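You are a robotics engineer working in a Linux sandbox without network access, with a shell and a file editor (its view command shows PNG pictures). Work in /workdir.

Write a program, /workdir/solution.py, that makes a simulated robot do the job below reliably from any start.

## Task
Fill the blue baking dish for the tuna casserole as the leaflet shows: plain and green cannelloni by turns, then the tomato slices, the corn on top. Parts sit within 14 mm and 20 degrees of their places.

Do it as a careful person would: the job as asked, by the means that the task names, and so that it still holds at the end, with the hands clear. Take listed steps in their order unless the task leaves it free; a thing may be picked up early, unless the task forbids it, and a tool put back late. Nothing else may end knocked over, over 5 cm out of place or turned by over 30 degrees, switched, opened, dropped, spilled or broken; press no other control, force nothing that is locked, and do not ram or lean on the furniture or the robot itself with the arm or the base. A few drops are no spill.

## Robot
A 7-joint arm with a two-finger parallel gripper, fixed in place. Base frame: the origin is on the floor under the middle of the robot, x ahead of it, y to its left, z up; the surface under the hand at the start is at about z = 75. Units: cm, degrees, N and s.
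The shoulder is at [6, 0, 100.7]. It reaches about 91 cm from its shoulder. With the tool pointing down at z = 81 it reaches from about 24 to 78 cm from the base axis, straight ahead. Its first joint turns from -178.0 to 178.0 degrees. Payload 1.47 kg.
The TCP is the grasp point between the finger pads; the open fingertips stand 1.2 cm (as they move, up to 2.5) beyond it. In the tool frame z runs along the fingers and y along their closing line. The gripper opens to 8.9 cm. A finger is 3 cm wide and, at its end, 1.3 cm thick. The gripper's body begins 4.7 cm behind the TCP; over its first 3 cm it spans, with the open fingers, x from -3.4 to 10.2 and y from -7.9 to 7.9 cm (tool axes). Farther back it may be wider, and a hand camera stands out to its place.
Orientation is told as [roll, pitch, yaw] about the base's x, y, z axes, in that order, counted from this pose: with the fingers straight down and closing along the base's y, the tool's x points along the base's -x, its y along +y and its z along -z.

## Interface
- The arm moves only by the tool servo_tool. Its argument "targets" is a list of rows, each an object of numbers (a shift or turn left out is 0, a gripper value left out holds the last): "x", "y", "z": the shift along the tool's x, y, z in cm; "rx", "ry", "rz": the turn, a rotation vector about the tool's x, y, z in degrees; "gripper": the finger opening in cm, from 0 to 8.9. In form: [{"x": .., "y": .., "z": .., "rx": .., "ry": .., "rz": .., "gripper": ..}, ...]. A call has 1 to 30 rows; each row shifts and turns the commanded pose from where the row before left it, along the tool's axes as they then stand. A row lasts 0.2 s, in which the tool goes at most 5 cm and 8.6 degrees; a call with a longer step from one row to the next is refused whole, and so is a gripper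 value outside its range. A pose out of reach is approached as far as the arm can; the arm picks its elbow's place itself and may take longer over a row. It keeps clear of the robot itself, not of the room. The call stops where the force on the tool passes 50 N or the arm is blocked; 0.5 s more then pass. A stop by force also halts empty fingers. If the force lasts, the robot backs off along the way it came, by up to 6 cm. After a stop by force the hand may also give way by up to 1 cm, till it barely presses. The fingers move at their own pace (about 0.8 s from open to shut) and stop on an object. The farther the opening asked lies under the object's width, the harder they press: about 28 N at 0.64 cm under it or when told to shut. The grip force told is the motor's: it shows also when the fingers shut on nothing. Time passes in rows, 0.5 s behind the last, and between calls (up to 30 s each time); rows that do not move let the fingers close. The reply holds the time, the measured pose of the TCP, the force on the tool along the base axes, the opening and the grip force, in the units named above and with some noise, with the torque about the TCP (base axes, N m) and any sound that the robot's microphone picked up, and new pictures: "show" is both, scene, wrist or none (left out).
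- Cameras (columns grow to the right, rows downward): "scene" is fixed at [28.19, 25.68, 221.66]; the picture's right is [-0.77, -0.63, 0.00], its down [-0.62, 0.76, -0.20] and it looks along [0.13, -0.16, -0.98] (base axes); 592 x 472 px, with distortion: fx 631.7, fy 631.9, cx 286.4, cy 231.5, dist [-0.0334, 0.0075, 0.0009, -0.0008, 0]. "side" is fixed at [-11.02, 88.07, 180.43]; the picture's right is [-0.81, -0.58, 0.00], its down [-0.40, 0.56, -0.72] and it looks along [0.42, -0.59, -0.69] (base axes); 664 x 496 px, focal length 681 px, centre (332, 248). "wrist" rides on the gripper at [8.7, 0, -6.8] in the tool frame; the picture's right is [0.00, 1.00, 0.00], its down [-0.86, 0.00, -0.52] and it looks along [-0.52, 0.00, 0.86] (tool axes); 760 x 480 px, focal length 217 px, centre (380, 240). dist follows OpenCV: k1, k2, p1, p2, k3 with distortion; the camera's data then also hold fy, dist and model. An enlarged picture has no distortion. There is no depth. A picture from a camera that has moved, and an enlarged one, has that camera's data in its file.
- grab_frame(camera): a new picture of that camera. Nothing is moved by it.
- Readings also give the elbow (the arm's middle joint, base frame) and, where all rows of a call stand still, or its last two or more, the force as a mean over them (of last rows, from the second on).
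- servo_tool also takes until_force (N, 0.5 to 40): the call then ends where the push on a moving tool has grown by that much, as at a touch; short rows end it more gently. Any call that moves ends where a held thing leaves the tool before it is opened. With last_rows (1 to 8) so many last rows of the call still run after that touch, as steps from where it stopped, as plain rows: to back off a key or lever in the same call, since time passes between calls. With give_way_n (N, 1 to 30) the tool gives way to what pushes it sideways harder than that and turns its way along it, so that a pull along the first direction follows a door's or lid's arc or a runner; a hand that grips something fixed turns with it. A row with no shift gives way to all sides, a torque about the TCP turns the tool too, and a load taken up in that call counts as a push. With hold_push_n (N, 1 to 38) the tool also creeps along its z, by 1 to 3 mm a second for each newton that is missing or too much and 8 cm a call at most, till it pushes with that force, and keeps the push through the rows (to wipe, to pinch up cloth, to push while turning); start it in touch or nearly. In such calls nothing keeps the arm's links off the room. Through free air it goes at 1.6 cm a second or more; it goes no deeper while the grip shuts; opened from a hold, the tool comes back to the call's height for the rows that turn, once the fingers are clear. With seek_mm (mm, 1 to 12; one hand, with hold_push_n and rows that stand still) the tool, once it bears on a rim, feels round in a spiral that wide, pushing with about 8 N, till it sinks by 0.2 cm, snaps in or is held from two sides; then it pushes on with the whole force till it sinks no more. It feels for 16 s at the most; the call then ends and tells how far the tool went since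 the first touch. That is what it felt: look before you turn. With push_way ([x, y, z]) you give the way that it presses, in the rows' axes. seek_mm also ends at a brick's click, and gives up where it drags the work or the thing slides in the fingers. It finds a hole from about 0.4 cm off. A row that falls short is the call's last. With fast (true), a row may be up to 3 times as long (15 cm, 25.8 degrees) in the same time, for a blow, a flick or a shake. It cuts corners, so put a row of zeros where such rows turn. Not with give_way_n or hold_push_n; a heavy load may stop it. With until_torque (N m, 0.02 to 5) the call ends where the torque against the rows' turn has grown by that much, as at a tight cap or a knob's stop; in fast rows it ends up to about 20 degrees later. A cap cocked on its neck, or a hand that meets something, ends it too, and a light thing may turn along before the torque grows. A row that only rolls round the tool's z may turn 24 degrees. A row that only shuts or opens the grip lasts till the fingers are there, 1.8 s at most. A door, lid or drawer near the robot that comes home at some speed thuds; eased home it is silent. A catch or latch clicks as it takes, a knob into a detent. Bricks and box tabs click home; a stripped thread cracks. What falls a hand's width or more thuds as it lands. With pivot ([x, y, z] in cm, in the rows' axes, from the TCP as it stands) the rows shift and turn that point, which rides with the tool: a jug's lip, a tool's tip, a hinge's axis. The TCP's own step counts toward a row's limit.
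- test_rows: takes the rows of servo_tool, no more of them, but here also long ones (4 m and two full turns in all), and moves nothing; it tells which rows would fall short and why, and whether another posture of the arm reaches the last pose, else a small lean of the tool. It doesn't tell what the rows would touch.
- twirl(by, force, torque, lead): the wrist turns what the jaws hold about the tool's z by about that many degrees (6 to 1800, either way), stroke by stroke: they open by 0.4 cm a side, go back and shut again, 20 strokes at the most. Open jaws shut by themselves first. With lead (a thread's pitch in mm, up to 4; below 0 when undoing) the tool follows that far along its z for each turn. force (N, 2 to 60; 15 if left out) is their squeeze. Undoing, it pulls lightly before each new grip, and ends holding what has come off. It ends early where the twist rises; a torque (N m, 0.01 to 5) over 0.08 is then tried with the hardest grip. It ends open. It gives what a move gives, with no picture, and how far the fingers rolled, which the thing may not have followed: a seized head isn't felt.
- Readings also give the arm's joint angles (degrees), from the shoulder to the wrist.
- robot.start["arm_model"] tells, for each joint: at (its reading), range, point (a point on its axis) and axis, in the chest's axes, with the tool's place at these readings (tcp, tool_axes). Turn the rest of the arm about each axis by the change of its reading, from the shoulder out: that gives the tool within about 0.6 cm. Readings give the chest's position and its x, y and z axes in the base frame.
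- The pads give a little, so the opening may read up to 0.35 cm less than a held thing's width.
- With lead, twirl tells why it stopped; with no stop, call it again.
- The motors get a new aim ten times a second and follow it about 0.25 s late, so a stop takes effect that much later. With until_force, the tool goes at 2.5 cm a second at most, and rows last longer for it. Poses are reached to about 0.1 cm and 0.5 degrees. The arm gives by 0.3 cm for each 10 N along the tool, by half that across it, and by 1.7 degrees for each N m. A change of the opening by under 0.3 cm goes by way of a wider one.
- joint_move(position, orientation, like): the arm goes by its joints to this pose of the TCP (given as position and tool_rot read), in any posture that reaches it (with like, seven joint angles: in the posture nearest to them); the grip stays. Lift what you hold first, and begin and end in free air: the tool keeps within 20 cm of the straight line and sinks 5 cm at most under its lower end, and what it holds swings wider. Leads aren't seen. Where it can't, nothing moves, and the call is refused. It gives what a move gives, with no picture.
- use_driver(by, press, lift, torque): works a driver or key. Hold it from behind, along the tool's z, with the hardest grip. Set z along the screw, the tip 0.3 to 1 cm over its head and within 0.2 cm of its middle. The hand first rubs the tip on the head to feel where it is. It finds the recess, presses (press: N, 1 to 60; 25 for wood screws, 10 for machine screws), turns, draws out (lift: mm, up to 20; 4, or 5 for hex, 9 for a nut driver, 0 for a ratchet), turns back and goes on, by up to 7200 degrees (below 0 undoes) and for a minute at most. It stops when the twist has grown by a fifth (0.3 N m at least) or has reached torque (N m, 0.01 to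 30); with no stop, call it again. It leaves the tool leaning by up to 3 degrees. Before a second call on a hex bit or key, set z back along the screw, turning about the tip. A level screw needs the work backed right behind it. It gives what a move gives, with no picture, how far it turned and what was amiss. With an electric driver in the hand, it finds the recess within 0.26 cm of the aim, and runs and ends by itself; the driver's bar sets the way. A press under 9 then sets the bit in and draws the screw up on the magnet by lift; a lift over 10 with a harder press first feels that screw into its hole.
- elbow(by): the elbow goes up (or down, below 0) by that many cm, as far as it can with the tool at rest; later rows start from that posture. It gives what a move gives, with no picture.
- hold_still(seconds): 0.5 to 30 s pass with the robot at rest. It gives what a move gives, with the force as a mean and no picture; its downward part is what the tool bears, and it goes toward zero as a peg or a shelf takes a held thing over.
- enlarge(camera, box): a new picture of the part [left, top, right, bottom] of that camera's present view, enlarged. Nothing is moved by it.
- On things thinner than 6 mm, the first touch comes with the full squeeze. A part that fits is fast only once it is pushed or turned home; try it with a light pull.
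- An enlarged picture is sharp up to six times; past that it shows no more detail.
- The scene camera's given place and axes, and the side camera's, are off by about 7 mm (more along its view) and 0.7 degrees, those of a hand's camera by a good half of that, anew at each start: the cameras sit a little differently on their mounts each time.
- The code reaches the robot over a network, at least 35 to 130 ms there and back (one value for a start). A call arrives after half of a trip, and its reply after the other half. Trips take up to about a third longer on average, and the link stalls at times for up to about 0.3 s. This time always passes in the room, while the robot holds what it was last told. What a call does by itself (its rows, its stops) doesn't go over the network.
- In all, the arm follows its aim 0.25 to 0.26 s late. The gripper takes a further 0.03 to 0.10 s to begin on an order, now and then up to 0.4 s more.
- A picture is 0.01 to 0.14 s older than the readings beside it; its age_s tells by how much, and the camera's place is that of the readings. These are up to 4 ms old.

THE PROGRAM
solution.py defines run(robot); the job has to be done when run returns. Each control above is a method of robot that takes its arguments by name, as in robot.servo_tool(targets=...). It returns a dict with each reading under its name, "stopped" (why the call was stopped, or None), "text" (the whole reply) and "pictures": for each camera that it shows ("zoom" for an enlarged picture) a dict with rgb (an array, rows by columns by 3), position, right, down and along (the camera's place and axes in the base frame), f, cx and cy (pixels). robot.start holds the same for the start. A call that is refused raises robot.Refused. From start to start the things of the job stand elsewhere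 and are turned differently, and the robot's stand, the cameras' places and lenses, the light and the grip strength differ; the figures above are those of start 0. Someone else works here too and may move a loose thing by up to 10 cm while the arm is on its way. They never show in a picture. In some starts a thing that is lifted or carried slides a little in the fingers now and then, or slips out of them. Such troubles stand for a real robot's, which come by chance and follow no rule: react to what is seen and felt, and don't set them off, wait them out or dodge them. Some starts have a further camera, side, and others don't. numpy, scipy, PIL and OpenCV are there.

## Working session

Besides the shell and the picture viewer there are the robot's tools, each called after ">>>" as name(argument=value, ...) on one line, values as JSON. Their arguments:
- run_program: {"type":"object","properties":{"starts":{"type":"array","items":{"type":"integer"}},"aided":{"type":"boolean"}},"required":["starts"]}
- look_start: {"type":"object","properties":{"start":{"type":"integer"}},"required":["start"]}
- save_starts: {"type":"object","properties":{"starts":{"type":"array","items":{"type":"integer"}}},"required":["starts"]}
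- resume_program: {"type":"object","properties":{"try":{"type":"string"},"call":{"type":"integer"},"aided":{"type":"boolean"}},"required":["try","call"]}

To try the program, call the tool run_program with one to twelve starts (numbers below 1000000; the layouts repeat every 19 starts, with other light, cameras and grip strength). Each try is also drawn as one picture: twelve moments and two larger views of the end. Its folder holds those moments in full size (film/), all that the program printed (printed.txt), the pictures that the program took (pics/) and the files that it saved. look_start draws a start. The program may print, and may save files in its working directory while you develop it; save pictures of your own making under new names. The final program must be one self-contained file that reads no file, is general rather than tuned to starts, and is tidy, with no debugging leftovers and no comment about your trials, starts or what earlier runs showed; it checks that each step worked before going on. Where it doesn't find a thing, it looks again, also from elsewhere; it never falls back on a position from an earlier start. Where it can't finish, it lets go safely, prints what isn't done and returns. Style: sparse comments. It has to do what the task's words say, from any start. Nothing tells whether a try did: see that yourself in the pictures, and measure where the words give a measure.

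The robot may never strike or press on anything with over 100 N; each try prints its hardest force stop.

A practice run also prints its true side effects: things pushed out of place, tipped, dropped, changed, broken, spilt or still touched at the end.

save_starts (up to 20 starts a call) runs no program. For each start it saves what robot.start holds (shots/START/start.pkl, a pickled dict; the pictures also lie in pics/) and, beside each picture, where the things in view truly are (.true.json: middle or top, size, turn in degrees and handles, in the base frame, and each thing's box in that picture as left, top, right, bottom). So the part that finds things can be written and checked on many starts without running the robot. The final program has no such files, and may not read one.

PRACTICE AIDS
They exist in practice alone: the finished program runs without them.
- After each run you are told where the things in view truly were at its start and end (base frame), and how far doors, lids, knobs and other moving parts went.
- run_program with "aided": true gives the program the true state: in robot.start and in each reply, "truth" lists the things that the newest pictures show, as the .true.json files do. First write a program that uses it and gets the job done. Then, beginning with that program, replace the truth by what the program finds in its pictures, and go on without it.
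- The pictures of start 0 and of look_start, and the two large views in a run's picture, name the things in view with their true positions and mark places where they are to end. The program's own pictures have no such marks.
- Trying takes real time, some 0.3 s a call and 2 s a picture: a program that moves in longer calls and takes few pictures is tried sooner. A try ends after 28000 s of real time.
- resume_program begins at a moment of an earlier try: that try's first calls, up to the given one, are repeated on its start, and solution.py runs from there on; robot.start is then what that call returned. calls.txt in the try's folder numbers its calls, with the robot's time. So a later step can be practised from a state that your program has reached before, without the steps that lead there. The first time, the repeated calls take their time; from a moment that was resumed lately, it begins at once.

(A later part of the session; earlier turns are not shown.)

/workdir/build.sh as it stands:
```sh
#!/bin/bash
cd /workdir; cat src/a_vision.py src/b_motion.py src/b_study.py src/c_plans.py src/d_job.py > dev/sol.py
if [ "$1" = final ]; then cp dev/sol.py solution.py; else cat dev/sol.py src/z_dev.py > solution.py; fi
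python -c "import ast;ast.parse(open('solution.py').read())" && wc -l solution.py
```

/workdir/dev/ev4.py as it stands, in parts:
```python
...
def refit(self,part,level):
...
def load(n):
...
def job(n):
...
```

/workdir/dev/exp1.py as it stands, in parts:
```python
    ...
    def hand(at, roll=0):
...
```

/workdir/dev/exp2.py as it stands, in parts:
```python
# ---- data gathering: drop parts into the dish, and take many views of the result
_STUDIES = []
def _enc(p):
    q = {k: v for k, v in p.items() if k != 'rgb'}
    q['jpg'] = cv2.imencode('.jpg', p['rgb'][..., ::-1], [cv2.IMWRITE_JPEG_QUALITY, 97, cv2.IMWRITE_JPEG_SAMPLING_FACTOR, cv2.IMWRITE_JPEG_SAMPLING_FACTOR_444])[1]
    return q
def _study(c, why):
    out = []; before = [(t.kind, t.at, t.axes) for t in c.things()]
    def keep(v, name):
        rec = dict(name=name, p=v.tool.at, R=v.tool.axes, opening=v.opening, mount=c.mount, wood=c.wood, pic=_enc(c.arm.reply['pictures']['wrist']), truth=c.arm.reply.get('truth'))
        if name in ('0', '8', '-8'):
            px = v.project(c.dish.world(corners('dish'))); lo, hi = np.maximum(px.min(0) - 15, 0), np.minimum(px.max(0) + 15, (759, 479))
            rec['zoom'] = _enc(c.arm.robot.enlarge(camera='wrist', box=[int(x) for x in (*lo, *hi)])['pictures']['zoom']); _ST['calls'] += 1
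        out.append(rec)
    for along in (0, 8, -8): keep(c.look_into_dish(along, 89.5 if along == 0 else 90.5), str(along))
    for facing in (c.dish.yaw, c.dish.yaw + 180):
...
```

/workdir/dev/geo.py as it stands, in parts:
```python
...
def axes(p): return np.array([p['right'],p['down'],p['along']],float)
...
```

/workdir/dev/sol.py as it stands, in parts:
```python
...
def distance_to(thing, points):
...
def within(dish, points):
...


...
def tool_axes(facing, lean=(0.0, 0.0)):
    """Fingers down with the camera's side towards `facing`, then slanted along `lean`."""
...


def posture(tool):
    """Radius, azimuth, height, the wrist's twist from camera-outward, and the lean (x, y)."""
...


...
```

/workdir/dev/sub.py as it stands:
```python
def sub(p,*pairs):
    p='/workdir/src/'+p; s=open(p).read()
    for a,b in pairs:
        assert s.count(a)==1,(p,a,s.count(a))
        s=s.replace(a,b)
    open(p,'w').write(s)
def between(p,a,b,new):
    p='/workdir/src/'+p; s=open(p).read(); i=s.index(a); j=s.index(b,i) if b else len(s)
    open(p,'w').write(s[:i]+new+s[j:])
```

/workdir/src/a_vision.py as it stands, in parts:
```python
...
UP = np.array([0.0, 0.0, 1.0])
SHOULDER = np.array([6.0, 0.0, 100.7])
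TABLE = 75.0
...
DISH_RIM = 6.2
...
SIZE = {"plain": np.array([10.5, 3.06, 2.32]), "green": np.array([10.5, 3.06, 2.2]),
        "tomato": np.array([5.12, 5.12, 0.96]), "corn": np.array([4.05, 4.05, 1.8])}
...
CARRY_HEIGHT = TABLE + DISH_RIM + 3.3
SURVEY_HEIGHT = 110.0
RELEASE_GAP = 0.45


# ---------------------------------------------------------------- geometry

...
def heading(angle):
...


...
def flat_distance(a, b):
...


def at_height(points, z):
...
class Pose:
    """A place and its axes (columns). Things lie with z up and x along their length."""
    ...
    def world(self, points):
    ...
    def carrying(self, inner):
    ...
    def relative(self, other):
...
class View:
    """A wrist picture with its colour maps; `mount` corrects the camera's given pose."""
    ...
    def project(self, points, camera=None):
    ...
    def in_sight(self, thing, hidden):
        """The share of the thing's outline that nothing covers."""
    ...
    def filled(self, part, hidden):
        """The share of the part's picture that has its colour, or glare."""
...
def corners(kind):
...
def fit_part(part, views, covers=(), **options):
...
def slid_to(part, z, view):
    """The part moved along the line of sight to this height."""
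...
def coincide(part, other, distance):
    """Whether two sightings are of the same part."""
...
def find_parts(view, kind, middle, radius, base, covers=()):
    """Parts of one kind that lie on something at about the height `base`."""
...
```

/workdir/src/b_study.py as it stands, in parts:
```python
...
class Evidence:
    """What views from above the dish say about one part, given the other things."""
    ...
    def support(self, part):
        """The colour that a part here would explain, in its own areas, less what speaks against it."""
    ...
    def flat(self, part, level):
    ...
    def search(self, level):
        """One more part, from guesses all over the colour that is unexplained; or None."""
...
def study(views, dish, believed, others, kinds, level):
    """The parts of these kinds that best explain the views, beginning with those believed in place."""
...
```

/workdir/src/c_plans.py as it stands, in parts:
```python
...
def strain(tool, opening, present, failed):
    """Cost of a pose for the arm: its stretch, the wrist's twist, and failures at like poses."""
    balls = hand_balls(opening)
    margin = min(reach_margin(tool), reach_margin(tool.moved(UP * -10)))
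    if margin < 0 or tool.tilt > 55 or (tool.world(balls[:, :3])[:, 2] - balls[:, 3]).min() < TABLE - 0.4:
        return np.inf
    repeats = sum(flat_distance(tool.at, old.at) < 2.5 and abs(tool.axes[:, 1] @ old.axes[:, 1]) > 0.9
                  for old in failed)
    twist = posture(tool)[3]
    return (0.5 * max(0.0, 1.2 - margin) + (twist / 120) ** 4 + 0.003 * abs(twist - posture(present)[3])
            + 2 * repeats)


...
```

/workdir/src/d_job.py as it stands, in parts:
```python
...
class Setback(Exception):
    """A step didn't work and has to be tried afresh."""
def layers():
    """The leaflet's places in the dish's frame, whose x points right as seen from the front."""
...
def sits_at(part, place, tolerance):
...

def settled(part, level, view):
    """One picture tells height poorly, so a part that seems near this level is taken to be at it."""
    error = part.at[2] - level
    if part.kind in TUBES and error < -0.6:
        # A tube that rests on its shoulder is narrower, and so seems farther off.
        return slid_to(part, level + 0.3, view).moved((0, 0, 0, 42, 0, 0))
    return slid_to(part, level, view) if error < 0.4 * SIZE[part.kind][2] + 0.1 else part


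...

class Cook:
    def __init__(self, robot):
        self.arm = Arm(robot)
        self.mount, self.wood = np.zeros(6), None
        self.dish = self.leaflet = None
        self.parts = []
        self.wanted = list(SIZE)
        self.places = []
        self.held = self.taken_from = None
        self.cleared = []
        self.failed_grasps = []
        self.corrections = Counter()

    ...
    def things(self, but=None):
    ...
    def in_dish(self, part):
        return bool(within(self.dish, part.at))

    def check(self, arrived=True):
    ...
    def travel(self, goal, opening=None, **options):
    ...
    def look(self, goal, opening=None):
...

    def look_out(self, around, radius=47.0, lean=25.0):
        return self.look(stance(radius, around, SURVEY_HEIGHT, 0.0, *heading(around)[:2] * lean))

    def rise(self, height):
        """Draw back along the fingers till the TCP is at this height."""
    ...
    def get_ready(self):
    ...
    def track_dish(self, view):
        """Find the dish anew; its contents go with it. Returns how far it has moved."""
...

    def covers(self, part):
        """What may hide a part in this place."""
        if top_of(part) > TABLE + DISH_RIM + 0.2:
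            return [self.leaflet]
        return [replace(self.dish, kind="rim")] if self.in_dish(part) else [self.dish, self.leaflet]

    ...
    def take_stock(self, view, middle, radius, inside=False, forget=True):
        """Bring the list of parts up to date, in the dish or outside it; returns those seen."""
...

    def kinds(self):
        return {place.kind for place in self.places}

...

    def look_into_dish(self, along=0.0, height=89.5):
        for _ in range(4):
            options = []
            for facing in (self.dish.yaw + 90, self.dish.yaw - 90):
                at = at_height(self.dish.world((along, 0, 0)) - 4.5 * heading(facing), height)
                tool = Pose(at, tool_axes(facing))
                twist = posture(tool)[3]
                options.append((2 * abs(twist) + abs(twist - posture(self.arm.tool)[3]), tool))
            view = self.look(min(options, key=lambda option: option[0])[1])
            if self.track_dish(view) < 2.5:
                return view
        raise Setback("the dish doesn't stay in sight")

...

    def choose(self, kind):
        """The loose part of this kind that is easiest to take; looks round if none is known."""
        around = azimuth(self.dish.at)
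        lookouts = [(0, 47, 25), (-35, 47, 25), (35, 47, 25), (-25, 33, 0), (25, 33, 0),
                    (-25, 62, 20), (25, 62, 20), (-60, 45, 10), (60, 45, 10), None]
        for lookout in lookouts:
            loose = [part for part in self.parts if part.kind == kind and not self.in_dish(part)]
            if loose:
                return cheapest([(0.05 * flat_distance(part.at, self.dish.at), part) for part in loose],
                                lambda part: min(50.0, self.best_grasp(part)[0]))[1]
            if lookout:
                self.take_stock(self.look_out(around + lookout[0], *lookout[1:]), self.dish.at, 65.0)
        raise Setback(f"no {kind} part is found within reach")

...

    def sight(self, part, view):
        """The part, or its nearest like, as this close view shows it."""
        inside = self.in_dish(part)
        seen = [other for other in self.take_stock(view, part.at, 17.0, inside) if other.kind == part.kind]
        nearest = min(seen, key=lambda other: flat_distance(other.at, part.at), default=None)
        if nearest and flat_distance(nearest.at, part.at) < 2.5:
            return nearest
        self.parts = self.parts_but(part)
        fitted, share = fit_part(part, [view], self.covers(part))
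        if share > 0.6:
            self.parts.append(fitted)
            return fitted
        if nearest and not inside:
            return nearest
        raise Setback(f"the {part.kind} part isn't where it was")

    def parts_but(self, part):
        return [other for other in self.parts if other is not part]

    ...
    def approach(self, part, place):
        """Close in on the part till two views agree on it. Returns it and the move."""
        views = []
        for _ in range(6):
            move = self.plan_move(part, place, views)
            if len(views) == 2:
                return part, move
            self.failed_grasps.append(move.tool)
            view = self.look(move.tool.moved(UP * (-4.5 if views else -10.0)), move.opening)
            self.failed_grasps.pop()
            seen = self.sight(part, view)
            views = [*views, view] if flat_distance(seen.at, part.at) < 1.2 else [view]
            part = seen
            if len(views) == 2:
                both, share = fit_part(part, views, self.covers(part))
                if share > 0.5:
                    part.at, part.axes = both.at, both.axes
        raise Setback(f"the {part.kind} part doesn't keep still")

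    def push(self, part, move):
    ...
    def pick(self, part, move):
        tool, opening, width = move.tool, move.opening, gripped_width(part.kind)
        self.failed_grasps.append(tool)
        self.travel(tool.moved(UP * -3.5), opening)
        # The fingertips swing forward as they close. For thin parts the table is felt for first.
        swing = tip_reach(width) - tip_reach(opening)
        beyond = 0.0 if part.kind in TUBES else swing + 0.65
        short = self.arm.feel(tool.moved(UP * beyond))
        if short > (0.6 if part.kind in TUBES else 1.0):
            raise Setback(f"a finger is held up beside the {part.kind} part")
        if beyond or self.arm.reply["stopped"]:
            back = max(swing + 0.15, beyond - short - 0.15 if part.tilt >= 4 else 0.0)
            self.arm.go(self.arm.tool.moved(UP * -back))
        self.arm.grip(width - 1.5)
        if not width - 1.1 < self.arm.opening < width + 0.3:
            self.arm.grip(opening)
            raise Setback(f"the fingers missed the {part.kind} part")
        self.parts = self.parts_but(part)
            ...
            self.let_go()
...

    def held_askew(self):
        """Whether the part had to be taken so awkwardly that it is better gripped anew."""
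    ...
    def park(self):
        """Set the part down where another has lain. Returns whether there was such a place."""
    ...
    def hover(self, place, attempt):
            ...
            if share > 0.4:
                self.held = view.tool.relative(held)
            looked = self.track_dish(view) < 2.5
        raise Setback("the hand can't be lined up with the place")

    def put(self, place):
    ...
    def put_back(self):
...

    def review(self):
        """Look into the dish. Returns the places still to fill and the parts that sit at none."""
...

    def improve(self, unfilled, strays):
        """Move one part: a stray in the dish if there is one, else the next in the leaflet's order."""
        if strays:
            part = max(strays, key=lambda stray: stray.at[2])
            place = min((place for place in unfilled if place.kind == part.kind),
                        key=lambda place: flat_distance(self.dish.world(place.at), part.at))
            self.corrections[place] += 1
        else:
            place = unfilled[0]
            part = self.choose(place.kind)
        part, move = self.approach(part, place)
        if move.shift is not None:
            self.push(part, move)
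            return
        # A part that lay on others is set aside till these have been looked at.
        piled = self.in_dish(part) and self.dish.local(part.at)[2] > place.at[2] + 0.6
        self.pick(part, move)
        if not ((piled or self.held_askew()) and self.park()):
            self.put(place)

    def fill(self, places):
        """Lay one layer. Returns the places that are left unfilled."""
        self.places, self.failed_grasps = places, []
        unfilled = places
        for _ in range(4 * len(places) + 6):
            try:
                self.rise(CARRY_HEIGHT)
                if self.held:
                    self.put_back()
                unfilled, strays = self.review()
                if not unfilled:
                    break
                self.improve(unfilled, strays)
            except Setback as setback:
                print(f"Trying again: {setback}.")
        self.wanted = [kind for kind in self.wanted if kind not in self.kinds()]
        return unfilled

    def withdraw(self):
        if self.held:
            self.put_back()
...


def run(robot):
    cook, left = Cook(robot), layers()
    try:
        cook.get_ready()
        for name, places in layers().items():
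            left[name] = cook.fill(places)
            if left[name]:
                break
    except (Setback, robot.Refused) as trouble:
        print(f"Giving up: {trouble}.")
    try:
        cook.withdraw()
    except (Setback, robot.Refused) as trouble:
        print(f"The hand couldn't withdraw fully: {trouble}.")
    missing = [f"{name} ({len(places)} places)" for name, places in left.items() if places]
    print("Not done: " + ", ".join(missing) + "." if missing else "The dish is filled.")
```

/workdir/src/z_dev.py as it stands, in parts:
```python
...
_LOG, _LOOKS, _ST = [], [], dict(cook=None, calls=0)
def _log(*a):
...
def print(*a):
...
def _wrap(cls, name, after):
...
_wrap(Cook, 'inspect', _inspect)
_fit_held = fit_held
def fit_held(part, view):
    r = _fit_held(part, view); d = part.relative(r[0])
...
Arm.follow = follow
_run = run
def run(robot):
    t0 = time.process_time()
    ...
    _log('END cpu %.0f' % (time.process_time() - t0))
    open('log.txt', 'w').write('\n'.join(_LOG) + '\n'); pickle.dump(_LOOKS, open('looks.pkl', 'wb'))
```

View /workdir/view/a.png

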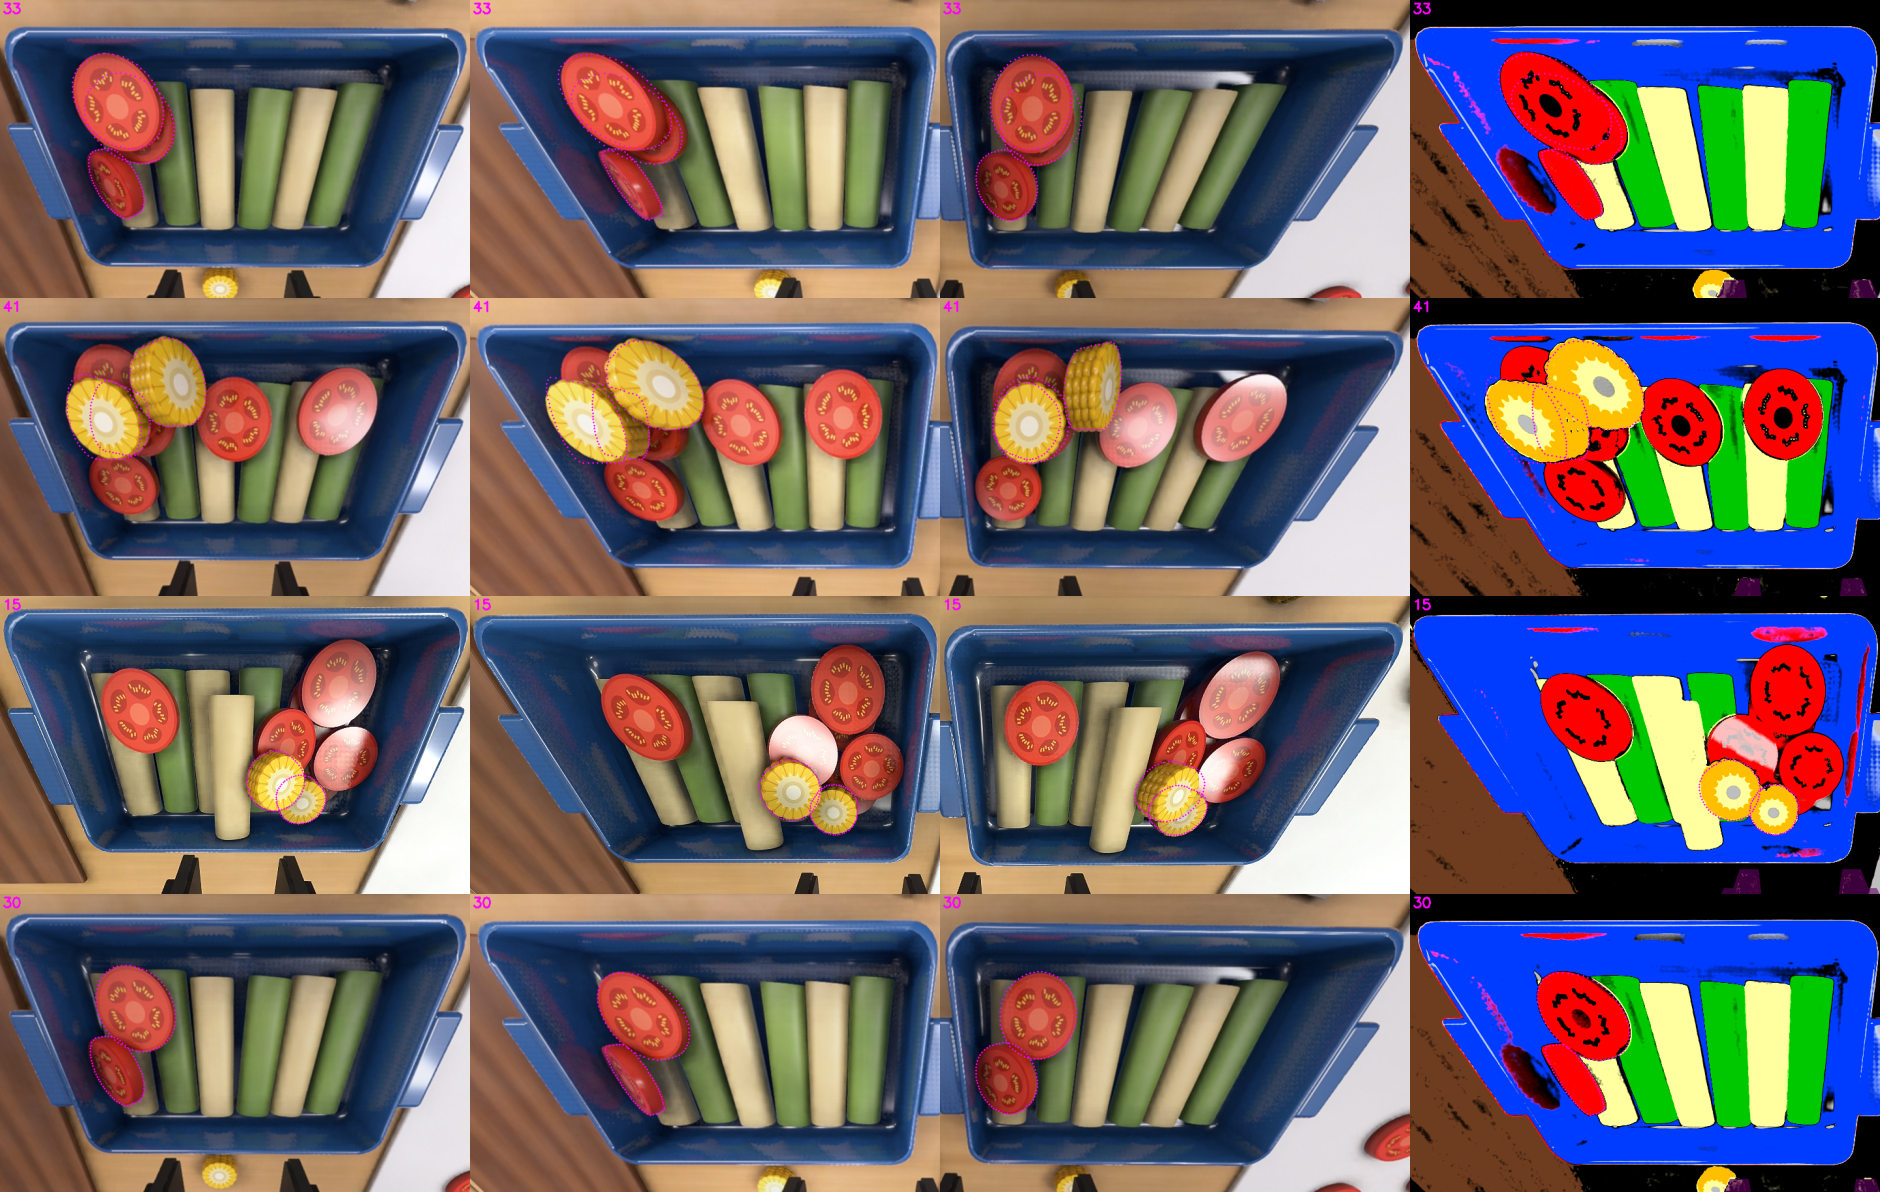

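```bash
cd /workdir/dev; cp -r ../src ../src_v3; cat > /tmp/e.py <<'EOF'
from sub import *
between('b_study.py','def study(',None,'''def study(views, dish, believed, others, kinds, level):
    """The parts of these kinds that best explain the views, beginning with those believed in place."""
    def given(parts, kind, but=None):
        return Evidence(views, kind, dish, [part for part in others + parts if part is not but])

    def completed(parts):
        for kind in sorted(kinds):
            while len(parts) < 7 and (part := given(parts, kind).search(level)):
                parts = [*parts, part]
        return parts

    def refitted(parts):
        for old in sorted(parts, key=lambda part: -part.at[2]):
            parts = [part for part in parts if part is not old]
            evidence = given(parts, old.kind)
            part = evidence.refit(old, level)
            if evidence.support(part) > 0.06:
                parts.append(part)
        return parts

    def worth(parts):
        return sum(given(parts[:i], part.kind).support(part) - 0.1 - 0.045 * (part.at[2] != level)
                   for i, part in enumerate(parts))

    placed = [given(believed, part.kind, part).flat(part, level) for part in believed]
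    first = refitted(completed(placed))
    if all(part.at[2] == level for part in first):
        return first
    # What is found first may claim another part's colour, so other orders are tried as well.
    starts = [refitted(placed), [part for part in first if part.at[2] == level]]
    return max([refitted(first)] + [refitted(refitted(completed(start))) for start in starts], key=worth)
''')
EOF
PYTHONPATH=. python /tmp/e.py; ../build.sh; export OMP_NUM_THREADS=1; time python ev4.py
```

```text
1711 solution.py
Still running in the background as job /tmp/bash_jobs.1000/18e9322b316a (pid 3446).
```

```bash
cd /workdir/dev; cat > /tmp/e2.py <<'EOF'
from sub import *
between('d_job.py','def settled(','class Cook:','''def settled(part, level, view):
    """One picture tells height poorly, so a part that seems near this level is taken to be at it."""
    return slid_to(part, level, view) if abs(part.at[2] - level) < 0.25 * SIZE[part.kind][2] + 0.25 else None


''')
sub('d_job.py',
("""        self.held = self.taken_from = None
""","""        self.held = self.taken_from = None
        self.unsure = False
"""),
("""        return bool(within(self.dish, part.at))
""","""        on_rim = part.at[2] > TABLE + DISH_RIM and distance_to(self.dish, part.at) < 2.5
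        return bool(on_rim or within(self.dish, part.at))
"""),
("""    def look_out(self""","""    def enlarged(self, view):
        \"\"\"The dish in the view that was just taken, in more detail.\"\"\"
        pixels = view.project(self.dish.world(corners("dish")))
        box = np.clip([pixels.min(axis=0) - 15, pixels.max(axis=0) + 15], 0, np.array(view.hand.shape[::-1]) - 1)
        picture = self.arm.robot.enlarge(camera="wrist", box=box.astype(int).ravel().tolist())["pictures"]["zoom"]
        return View(picture, view.tool, view.opening, self.mount, self.wood)

    def look_out(self"""),
)
between('d_job.py','    def covers(self','    def kinds(self','''    def take_stock(self, view, middle, radius, forget=True):
        """Bring the list of parts outside the dish up to date; returns those seen."""
        covers = [self.dish, self.leaflet]
        found = [part for kind in self.wanted for part in find_parts(view, kind, middle, radius, TABLE + 0.5, covers)
                 if not self.in_dish(part) and flat_distance(part.at, SHOULDER) < 92]
        hidden = view.hidden(covers)

        def outdated(old):
            return (any(coincide(part, old, 2.5) for part in found)
                    or forget and old.kind in self.wanted and flat_distance(old.at, middle) < radius - 5
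                    and view.in_sight(old, hidden) > 0.85)

        self.parts = [part for part in self.parts if self.in_dish(part) or not outdated(part)] + found
        return found

''')
between('d_job.py','    def look_into_dish(','    def choose(','''    def level(self):
        return TABLE + self.places[0].at[2]

    def match(self, parts, tolerances):
        """Returns the places that none of these parts sits at, and the parts that sit at none."""
        unfilled, strays = [], list(parts)
        for place in self.places:
            tolerance = tolerances[min(self.corrections[place], len(tolerances) - 1)]
            right = [part for part in strays if sits_at(part, self.dish.carrying(place), tolerance)]
            if right:
                strays.remove(right[0])
            else:
                unfilled.append(place)
        return unfilled, strays

    def look_into_dish(self, along=0.0):
        """Returns the view and whether the dish had moved."""
        for attempt in range(4):
            options = []
            for facing in (self.dish.yaw + 90, self.dish.yaw - 90):
                at = at_height(self.dish.world((along, 0, 0)) - 4.5 * heading(facing), 90.5 if along else 89.5)
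                tool = Pose(at, tool_axes(facing))
                twist = posture(tool)[3]
                options.append((2 * abs(twist) + abs(twist - posture(self.arm.tool)[3]), tool))
            view = self.look(min(options, key=lambda option: option[0])[1])
            moved = self.track_dish(view)
            if moved < 2.5:
                return view, attempt > 0 or moved > 0.5
        raise Setback("the dish doesn't stay in sight")

    def glance(self, view):
        """The present layer's parts, if one view shows each that is expected at a place; else None."""
        seen = [settled(part, self.level(), view) for kind in sorted(self.kinds())
                for part in find_parts(view, kind, self.dish.at, 17.0, self.level() - SIZE[kind][2] / 2,
                                       [replace(self.dish, kind="rim")]) if self.in_dish(part)]
        if all(seen) and len(seen) == len(self.layer()) and not self.match(seen, TOLERANCES)[1]:
            return seen
        return None

    def examine(self, view):
        """The present layer's parts, however they lie, from this view and two more."""
        views = [self.enlarged(view)]
        for along in (8.0, -8.0):
            view, moved = self.look_into_dish(along)
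            if moved:
                raise Setback("the dish has moved")
            views.append(self.enlarged(view))
        layer = self.layer()
        strays = self.match(layer, (1.6,))[1]
        return study(views, self.dish, [part for part in layer if part not in strays],
                     [part for part in self.parts if part not in layer], self.kinds(), self.level())

    def inspect(self):
        """See what lies in the present layer; closely where there is doubt, and at its end."""
        view, _ = self.look_into_dish()
        layer = self.layer()
        seen = None if self.unsure or len(layer) >= len(self.places) else self.glance(view)
        if seen is None:
            seen = self.examine(view)
        self.parts = [part for part in self.parts if part not in layer] + seen
        self.unsure = False

''')
between('d_job.py','    def sight(','    def parts_but(','''    def sight(self, part, view):
        """The loose part, or its nearest like, as this close view shows it."""
        seen = [other for other in self.take_stock(view, part.at, 17.0) if other.kind == part.kind]
        nearest = min(seen, key=lambda other: flat_distance(other.at, part.at), default=None)
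        if nearest and flat_distance(nearest.at, part.at) < 2.5:
            return nearest
        self.parts = self.parts_but(part)
        fitted, share = fit_part(part, [view], [self.dish, self.leaflet])
        if share > 0.6:
            self.parts.append(fitted)
            return fitted
        if nearest:
            return nearest
        raise Setback(f"the {part.kind} part isn't where it was")

''')
sub('d_job.py',
("""            if len(views) == 2:
                return part, move
""","""            if len(views) == 2 or self.in_dish(part):
                return part, move
"""),
("""            self.failed_grasps.pop()
            seen = self.sight(part, view)
""","""            seen = self.sight(part, view)
            self.failed_grasps.pop()
"""),
("fit_part(part, views, self.covers(part))","fit_part(part, views, [self.dish, self.leaflet])"),
("""        \"\"\"Close in on the part till two views agree on it. Returns it and the move.\"\"\"""",
 """        \"\"\"Close in on a loose part till two views agree on it. Returns it and the move.\"\"\""""),
)
between('d_job.py','    def review(','    def withdraw(','''    def improve(self, unfilled, strays):
        """Move one part: a stray in the dish if there is one, else the next in the leaflet's order."""
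        homes = {stray: min(homes, key=lambda place: flat_distance(self.dish.world(place.at), stray.at))
                 for stray in strays if (homes := [place for place in unfilled if place.kind == stray.kind])}
        if homes:
            part = max(homes, key=lambda stray: stray.at[2] - 0.7 * self.corrections[homes[stray]])
            place = homes[part]
            self.corrections[place] += 1
            self.unsure = True
        else:
            place = unfilled[0]
            part = self.choose(place.kind)
        part, move = self.approach(part, place)
        if move.shift is not None:
            self.push(part, move)
            return
        # A part that lay on others is set aside till these have been looked at.
        piled = self.in_dish(part) and part.at[2] > self.level() + 0.6
        self.pick(part, move)
        if not ((piled or self.held_askew()) and self.park()):
            self.put(place)

    def fill(self, places):
        """Lay one layer. Returns whether the next can go on it."""
        self.places, self.failed_grasps = places, []
        for _ in range(4 * len(places) + 6):
            try:
                self.rise(CARRY_HEIGHT)
                if self.held:
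                    self.put_back()
                self.inspect()
                unfilled, strays = self.match(self.layer(), TOLERANCES)
                if not unfilled:
                    self.wanted = [kind for kind in self.wanted if kind not in self.kinds()]
                    return True
                self.improve(unfilled, strays)
            except Setback as setback:
                self.unsure = True
                print(f"Trying again: {setback}.")
        return False

''')
sub('a_vision.py',("RELEASE_GAP = 0.45\n","""RELEASE_GAP = 0.45
# How far off a part is let be, by the number of times that its place has been corrected.
TOLERANCES = (1.15, 1.25, 1.35, 1.35, 1.35, 2.2)
"""))
between('d_job.py','def run(',None,'''def run(robot):
    cook, left = Cook(robot), layers()
    try:
        cook.get_ready()
        for name, places in layers().items():
            firm = cook.fill(places)
            left[name] = cook.match(cook.layer(), (1.4,))[0]
            if not firm:
                break
    except Exception as trouble:
        print(f"Giving up: {trouble!r}.")
    try:
        cook.withdraw()
    except (Setback, robot.Refused) as trouble:
        print(f"The hand couldn't withdraw fully: {trouble}.")
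    missing = [f"{name} ({len(places)} places)" for name, places in left.items() if places]
    print("Not done: " + ", ".join(missing) + "." if missing else "The dish is filled.")
''')
EOF
PYTHONPATH=. python /tmp/e2.py; cat /tmp/bash_jobs.1000/18e9322b316a/stdout
```

```text
1711 solution.py
```

```bash
cat /tmp/bash_jobs.1000/18e9322b316a/std*
```

```text
real	17m43.357s
user	31m35.832s
sys	0m1.852s
1711 solution.py
0 47s 2/2 
1 135s 5/5 
3 97s 3/3 
6 93s 3/3 
7 134s 4/4 !t z1.1 xy0.1 dz0.4 t12/0 s76 m51.8 | !t z2.9 xy0.3 dz0.6 t0/19 s38 m3.7
10 157s 4/4 !t z1.1 xy0.1 dz0.4 t12/0 s70 m54.4 | !t z1.1 xy0.4 dz1.4 t6/0 s45 m31.7 | !t z2.9 xy0.3 dz0.6 t0/19 s47 m0.9
12 35s 1/1 
15 68s 2/2 !c z4.9 xy0.1 dz0.0 t0/23 s72 m3.1
18 17s 1/2 !c z4.3 xy0.7 dz0.6 t0/0 s87 m0.9 | !c z2.5 xy1.1 dz2.4 t0/0 s87 m0.9
19 86s 2/3 !c z4.3 xy0.6 dz0.6 t0/0 s85 m1.7 | !c z2.5 xy1.1 dz2.4 t0/0 s85 m1.7
23 19s 1/1 
24 21s 2/2 
25 26s 3/3 
26 161s 5/5 
28 178s 5/5 
29 30s 6/6 
30 48s 2/2 
33 111s 3/3 
40 33s 1/1 
41 70s 2/1 
46 22s 1/1 
47 58s 2/2 
49 58s 2/3 !t z1.1 xy1.0 dz1.1 t6/0 s70 m9.9
52 92s 3/4 !t z1.1 xy0.6 dz1.3 t7/0 s96 m8.5
56 42s 1/1 
57 79s 2/2 
58 118s 4/3 
```

```bash
cd /workdir/dev; cat > /tmp/e3.py <<'EOF'
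from sub import *
sub('d_job.py',
("""        self.travel(tool.moved(UP * -3.5), opening)
        # The fingertips swing""","""        self.travel(tool.moved(UP * (-6.0 if self.in_dish(part) else -3.5)), opening)
        # The fingertips swing"""),
("""            back = max(swing + 0.15, beyond - short - 0.15 if part.tilt >= 4 else 0.0)
""","""            on_table = part.tilt < 4 and not self.in_dish(part)
            back = max(swing + 0.15, 0.0 if on_table else beyond - short - 0.15)
"""),
("""                self.held = view.tool.relative(held)
""","""                was_askew, self.held = self.held_askew(), view.tool.relative(held)
                if self.held_askew() and not was_askew:
                    raise Setback(f"the {held.kind} part has shifted in the fingers")
"""),
)
sub('c_plans.py',
("""    repeats = sum(flat_distance(tool.at, old.at) < 2.5 and abs(tool.axes[:, 1] @ old.axes[:, 1]) > 0.9
                  for old in failed)
""","""    alike = [tool.axes[:, 1] @ old.axes[:, 1] for old in failed if flat_distance(tool.at, old.at) < 2.5]
"""),
("""            + 2 * repeats)""","""            + sum(2.0 + 0.5 * cosine for cosine in alike if abs(cosine) > 0.9))"""))
sub('z_dev.py',
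("""_fit_held = fit_held
""","""_STUDIES = []
def _enc(v):
    return dict(p=v.tool.at, R=v.tool.axes, opening=v.opening, mount=_ST['cook'].mount, wood=_ST['cook'].wood, truth=_ST['cook'].arm.reply.get('truth'),
        pic=dict(f=v.focal, cx=v.centre[0] + .5, cy=v.centre[1] + .5, position=v.given.at, right=v.given.axes[:, 0], down=v.given.axes[:, 1], along=v.given.axes[:, 2],
        jpg=cv2.imencode('.jpg', v.rgb.astype(np.uint8)[..., ::-1], [cv2.IMWRITE_JPEG_QUALITY, 97, cv2.IMWRITE_JPEG_SAMPLING_FACTOR, cv2.IMWRITE_JPEG_SAMPLING_FACTOR_444])[1]))
_study = study
def study(views, dish, believed, others, kinds, level):
    t0 = time.process_time(); r = _study(views, dish, believed, others, kinds, level); c = _ST['cook']
    _STUDIES.append(dict(why='run', views=[_enc(v) for v in views], things=[(t.kind, t.at, t.axes) for t in c.things()], kinds=sorted(kinds), dish=(dish.at, dish.axes), call=_ST['calls'], level=level - TABLE, result=[(t.kind, t.at, t.axes) for t in r]))
    _log('STUDY', len(_STUDIES) - 1, '%d->%d' % (len(believed), len(r)), 'unsure' * c.unsure, '%.0fs' % (time.process_time() - t0)); return r
def _enl(s, r, v): _ST['calls'] += 1
_wrap(Cook, 'enlarged', _enl)
_fit_held = fit_held
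"""),
("""pickle.dump(_LOOKS, open('looks.pkl', 'wb'))""","""pickle.dump(_LOOKS, open('looks.pkl', 'wb')); pickle.dump(_STUDIES, open('studies.pkl', 'wb'))"""),
("""_run = run
""","""def _guard(name):
    f = getattr(Cook, name)
    def g(self, *a):
        try: return f(self, *a)
        except Setback: raise
        except Exception: _log(traceback.format_exc()); builtins.print(traceback.format_exc()[-600:]); raise
    setattr(Cook, name, g)
_guard('fill'); _guard('get_ready')
_run = run
"""))
EOF
PYTHONPATH=. python /tmp/e3.py; ../build.sh; grep -h "held change" ../runs/01[0-4]*/log.txt | sed -E 's/.*change \[ *//; s/\]//; s/share//' | awk '{d=sqrt($1*$1+$2*$2+$3*$3); if (d>0.6||$4>8) print}' | head -40; cat > prof.py <<'EOF'
from ev4 import *
import cProfile,pstats
s,dish,V,mine,others=load(29); print([v.rgb.shape for v in V])
cProfile.run('job(29)','/tmp/p'); pstats.Stats('/tmp/p').sort_stats('cumtime').print_stats(22)
EOF
OMP_NUM_THREADS=1 python prof.py | cut -c1-150
```

```text
1742 solution.py
1.33 -0.06  0.1  0  0.86
-0.06  0.05 -0.98 0  0.95
-0.15  0.04  0.08 12  1.00
-0.49 -0.09  0.42 9  1.00
0.01  0.09 -0.32 13  0.80
-1.48  0.04  0.37 27  0.91
[(480, 760, 3), (480, 760, 3), (480, 760, 3)]
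Mon Dec 21 18:23:00 2026    /tmp/p

         4040114 function calls (4040110 primitive calls) in 32.395 seconds

   Ordered by: cumulative time
   List reduced from 261 to 22 due to restriction <22>

   ncalls  tottime  percall  cumtime  percall filename:lineno(function)
        1    0.000    0.000   32.395   32.395 {built-in method builtins.exec}
        1    0.000    0.000   32.395   32.395 <string>:1(<module>)
        1    0.001    0.001   32.395   32.395 /workdir/dev/ev4.py:14(job)
        1    0.000    0.000   32.072   32.072 /workdir/dev/sol.py:838(study)
       18    0.000    0.000   31.494    1.750 /workdir/dev/sol.py:806(best_near)
      406    0.002    0.000   30.252    0.075 {built-in method builtins.next}
    15264    0.324    0.000   27.615    0.002 /workdir/dev/sol.py:807(cost)
    15300    2.739    0.000   25.327    0.002 /workdir/dev/sol.py:794(support)
        1    0.000    0.000   23.287   23.287 /workdir/dev/sol.py:849(refitted)
        6    0.000    0.000   23.074    3.846 /workdir/dev/ev4.py:5(refit)
        6    0.000    0.000   23.047    3.841 /workdir/dev/sol.py:818(refit)
       12    0.000    0.000   23.029    1.919 /workdir/dev/ev4.py:6(<lambda>)
       12    0.000    0.000   16.350    1.362 /workdir/dev/sol.py:815(flat)
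   107100    0.246    0.000   12.171    0.000 /workdir/dev/sol.py:803(<genexpr>)
    91872    1.602    0.000   11.317    0.000 /workdir/dev/sol.py:598(distance_to)
   122628    3.315    0.000    7.089    0.000 /workdir/dev/sol.py:74(box_distance)
    45900    4.346    0.000    4.346    0.000 {mean}
```

```bash
cd /workdir/dev; cat ev3.py; export OMP_NUM_THREADS=1; time timeout 560 python ev3.py 9 start77 start80 start82 start83 start88 start90 start92 start93 start94 start98 start96 start97 start100
```

```text
from lk import *
import time
from multiprocessing import Pool
def fill(w,p):
    m=np.zeros(w.hand.shape,np.float32); w.paint(m,p.world(corners(p.kind)*.8)); m*=1-w.hand
    return float((w.maps[p.kind]*m).sum()/max(m.sum(),1))
def job(a):
    r,i=a; L=looks(r)[i]; w=getview(r,L); T=truths(w); dish=[t for t in w.things if t.kind=='dish']; lf=[t for t in w.things if t.kind=='leaflet']
    if not dish or not lf or w.held or not L['mount'].any(): return []
    dish=dish[0]; out=[]; t0=time.time()
    inside=flat_distance(w.tool.at,dish.at)<9
    placed=[t for t in w.things if t.kind in SIZE and within(dish,t.at)]
    kinds=[k for k in SIZE] if not inside else (['corn'] if any(t.kind=='corn' for t in placed) else ['tomato'] if any(t.kind=='tomato' for t in placed) else list(TUBES))
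    covers=[replace(dish,kind='rim')] if inside else [dish,lf[0]]; hid=w.hidden(covers)
    far=w.tool.at[2]>100; mid,rad=(dish.at,65 if far else 17) if inside or far else (w.tool.world((0,0,8)),17)
    for k in kinds:
        base=75+({'corn':4.0,'tomato':3.0}.get(k,.64) if inside else .5)
        F=[p for p in find_parts(w,k,mid,rad,base,covers) if within(dish,p.at)==inside and flat_distance(p.at,SHOULDER)<92]
        for p in F:
            t=min((t for t in T if t.kind==k),key=lambda t:flat_distance(t.at,p.at),default=None); d=flat_distance(t.at,p.at) if t else 99
            e=[find_edges(w,p,hid,.25)]; sh=fit_part(p,[w],covers,reaches=(.25,))[1]
            out.append(dict(r=r,call=w.call,k=k,inside=inside,far=far,d=d,dz=p.at[2]-t.at[2] if t else 0,tilt=p.tilt,tt=t.t['tilt'] if t else 0,fill=fill(w,p),share=sh,p=p,scale=float(w.scale(p.at))))
        for t in T:
            if t.kind==k and within(dish,t.at)==inside and flat_distance(t.at,mid)<rad-5 and w.in_sight(t,hid)>.9 and not any(flat_distance(t.at,p.at)<2.5 for p in F):
                out.append(dict(r=r,call=w.call,k=k,inside=inside,far=far,d=-1,p=t,scale=float(w.scale(t.at))))
    out.append(dict(time=time.time()-t0,far=far)); return out
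if __name__=='__main__':
    J=[(os.path.basename(d),i) for pat in sys.argv[2:] for d in sorted(glob.glob(f'/workdir/runs/{pat}*')) if os.path.exists(d+'/looks.pkl') for i in range(0,len(looks(d)),int(sys.argv[1]))]
    with Pool(2) as P: R=sum(P.map(job,J,4),[])
    pickle.dump(R,open('ev3.pkl','wb'))
    tm=[x['time'] for x in R if 'time' in x]; print('views',len(tm),'time mean %.1f max %.1f'%(np.mean(tm),max(tm))); R=[x for x in R if 'k' in x]
    for ins in (False,True):
      for k in SIZE:
        S=[x for x in R if x['k']==k and x['inside']==ins]; G=[x for x in S if 0<=x['d']<2.5]
        if not G: continue
        q=lambda key,ps,G=G: np.percentile([x[key] for x in G],ps)
        print('in' if ins else 'out',k,'ok',len(G),'miss',sum(x['d']<0 for x in S),'false',sum(x['d']>=2.5 for x in S),'d',q('d',[50,95,100]),'dz',q('dz',[0,5,95,100]),'fill',q('fill',[0,5]),'share',q('share',[0,5]),'tilt>20',sum(x['tilt']>20 and min(x['tt'],180-x['tt'])<12 for x in G))
    print('false:',*['%s#%d %s f%.2f s%.2f sc%.0f t%.0f'%(x['r'][9:],x['call'],x['k'],x['fill'],x['share'],x['scale'],x['tilt']) for x in R if x['d']>=2.5 and (x['k'] in TUBES or x['share']<.85)][:30],sep=' | ')
numpy/_core/fromnumeric.py:3860: RuntimeWarning: Mean of empty slice.
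  return _methods._mean(a, axis=axis, dtype=dtype,
numpy/_core/_methods.py:144: RuntimeWarning: invalid value encountered in scalar divide
  ret = ret.dtype.type(ret / rcount)
Traceback (most recent call last):
  File "/workdir/dev/ev3.py", line 31, in <module>
    tm=[x['time'] for x in R if 'time' in x]; print('views',len(tm),'time mean %.1f max %.1f'%(np.mean(tm),max(tm))); R=[x for x in R if 'k' in x]
                                                                                                           ~~~^^^^
ValueError: max() iterable argument is empty

real	0m1.201s
user	0m1.056s
sys	0m0.122s
```

```bash
cd /workdir/dev; export OMP_NUM_THREADS=1; time timeout 570 python ev3.py 7 013 014
```

```text
views 198 time mean 0.8 max 7.9
out plain ok 6 miss 0 false 0 d [0.25 0.38 0.39] dz [-0.45 -0.39  0.11  0.13] fill [0.98 0.99] share [0.89 0.89] tilt>20 0
out green ok 33 miss 0 false 0 d [0.19 0.96 1.79] dz [-0.74 -0.53  0.23  0.25] fill [0.75 0.92] share [0.64 0.86] tilt>20 0
out tomato ok 34 miss 0 false 11 d [0.14 0.29 0.35] dz [-0.33 -0.26 -0.02  0.01] fill [0.73 0.76] share [0.89 0.96] tilt>20 0
out corn ok 80 miss 0 false 26 d [0.18 0.71 1.14] dz [-0.36 -0.23  0.17  0.31] fill [0.45 0.51] share [0.78 0.98] tilt>20 1
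in plain ok 29 miss 6 false 0 d [0.16 0.23 0.27] dz [-0.14 -0.01  0.34  0.45] fill [0.69 1.  ] share [0.72 0.87] tilt>20 0
in green ok 26 miss 3 false 0 d [0.21 0.45 0.47] dz [-0.73 -0.72  0.68  0.73] fill [0.99 1.  ] share [0.84 0.89] tilt>20 0
in tomato ok 100 miss 20 false 8 d [0.21 0.54 1.93] dz [-0.31 -0.25  3.07  4.03] fill [0.59 0.71] share [0.61 0.69] tilt>20 6
in corn ok 79 miss 4 false 23 d [0.19 0.91 2.03] dz [-0.16 -0.1   2.13  5.86] fill [0.47 0.48] share [0.66 0.73] tilt>20 2
false: | 97#370 tomato f0.90 s0.58 sc12 t11 | 97#528 tomato f0.95 s0.66 sc14 t37 | 97#884 corn f0.53 s0.81 sc11 t2 | 97#1038 corn f0.57 s0.83 sc11 t1 | 98#612 corn f0.61 s0.56 sc9 t13
real	1m40.792s
user	3m4.090s
sys	0m4.735s
```

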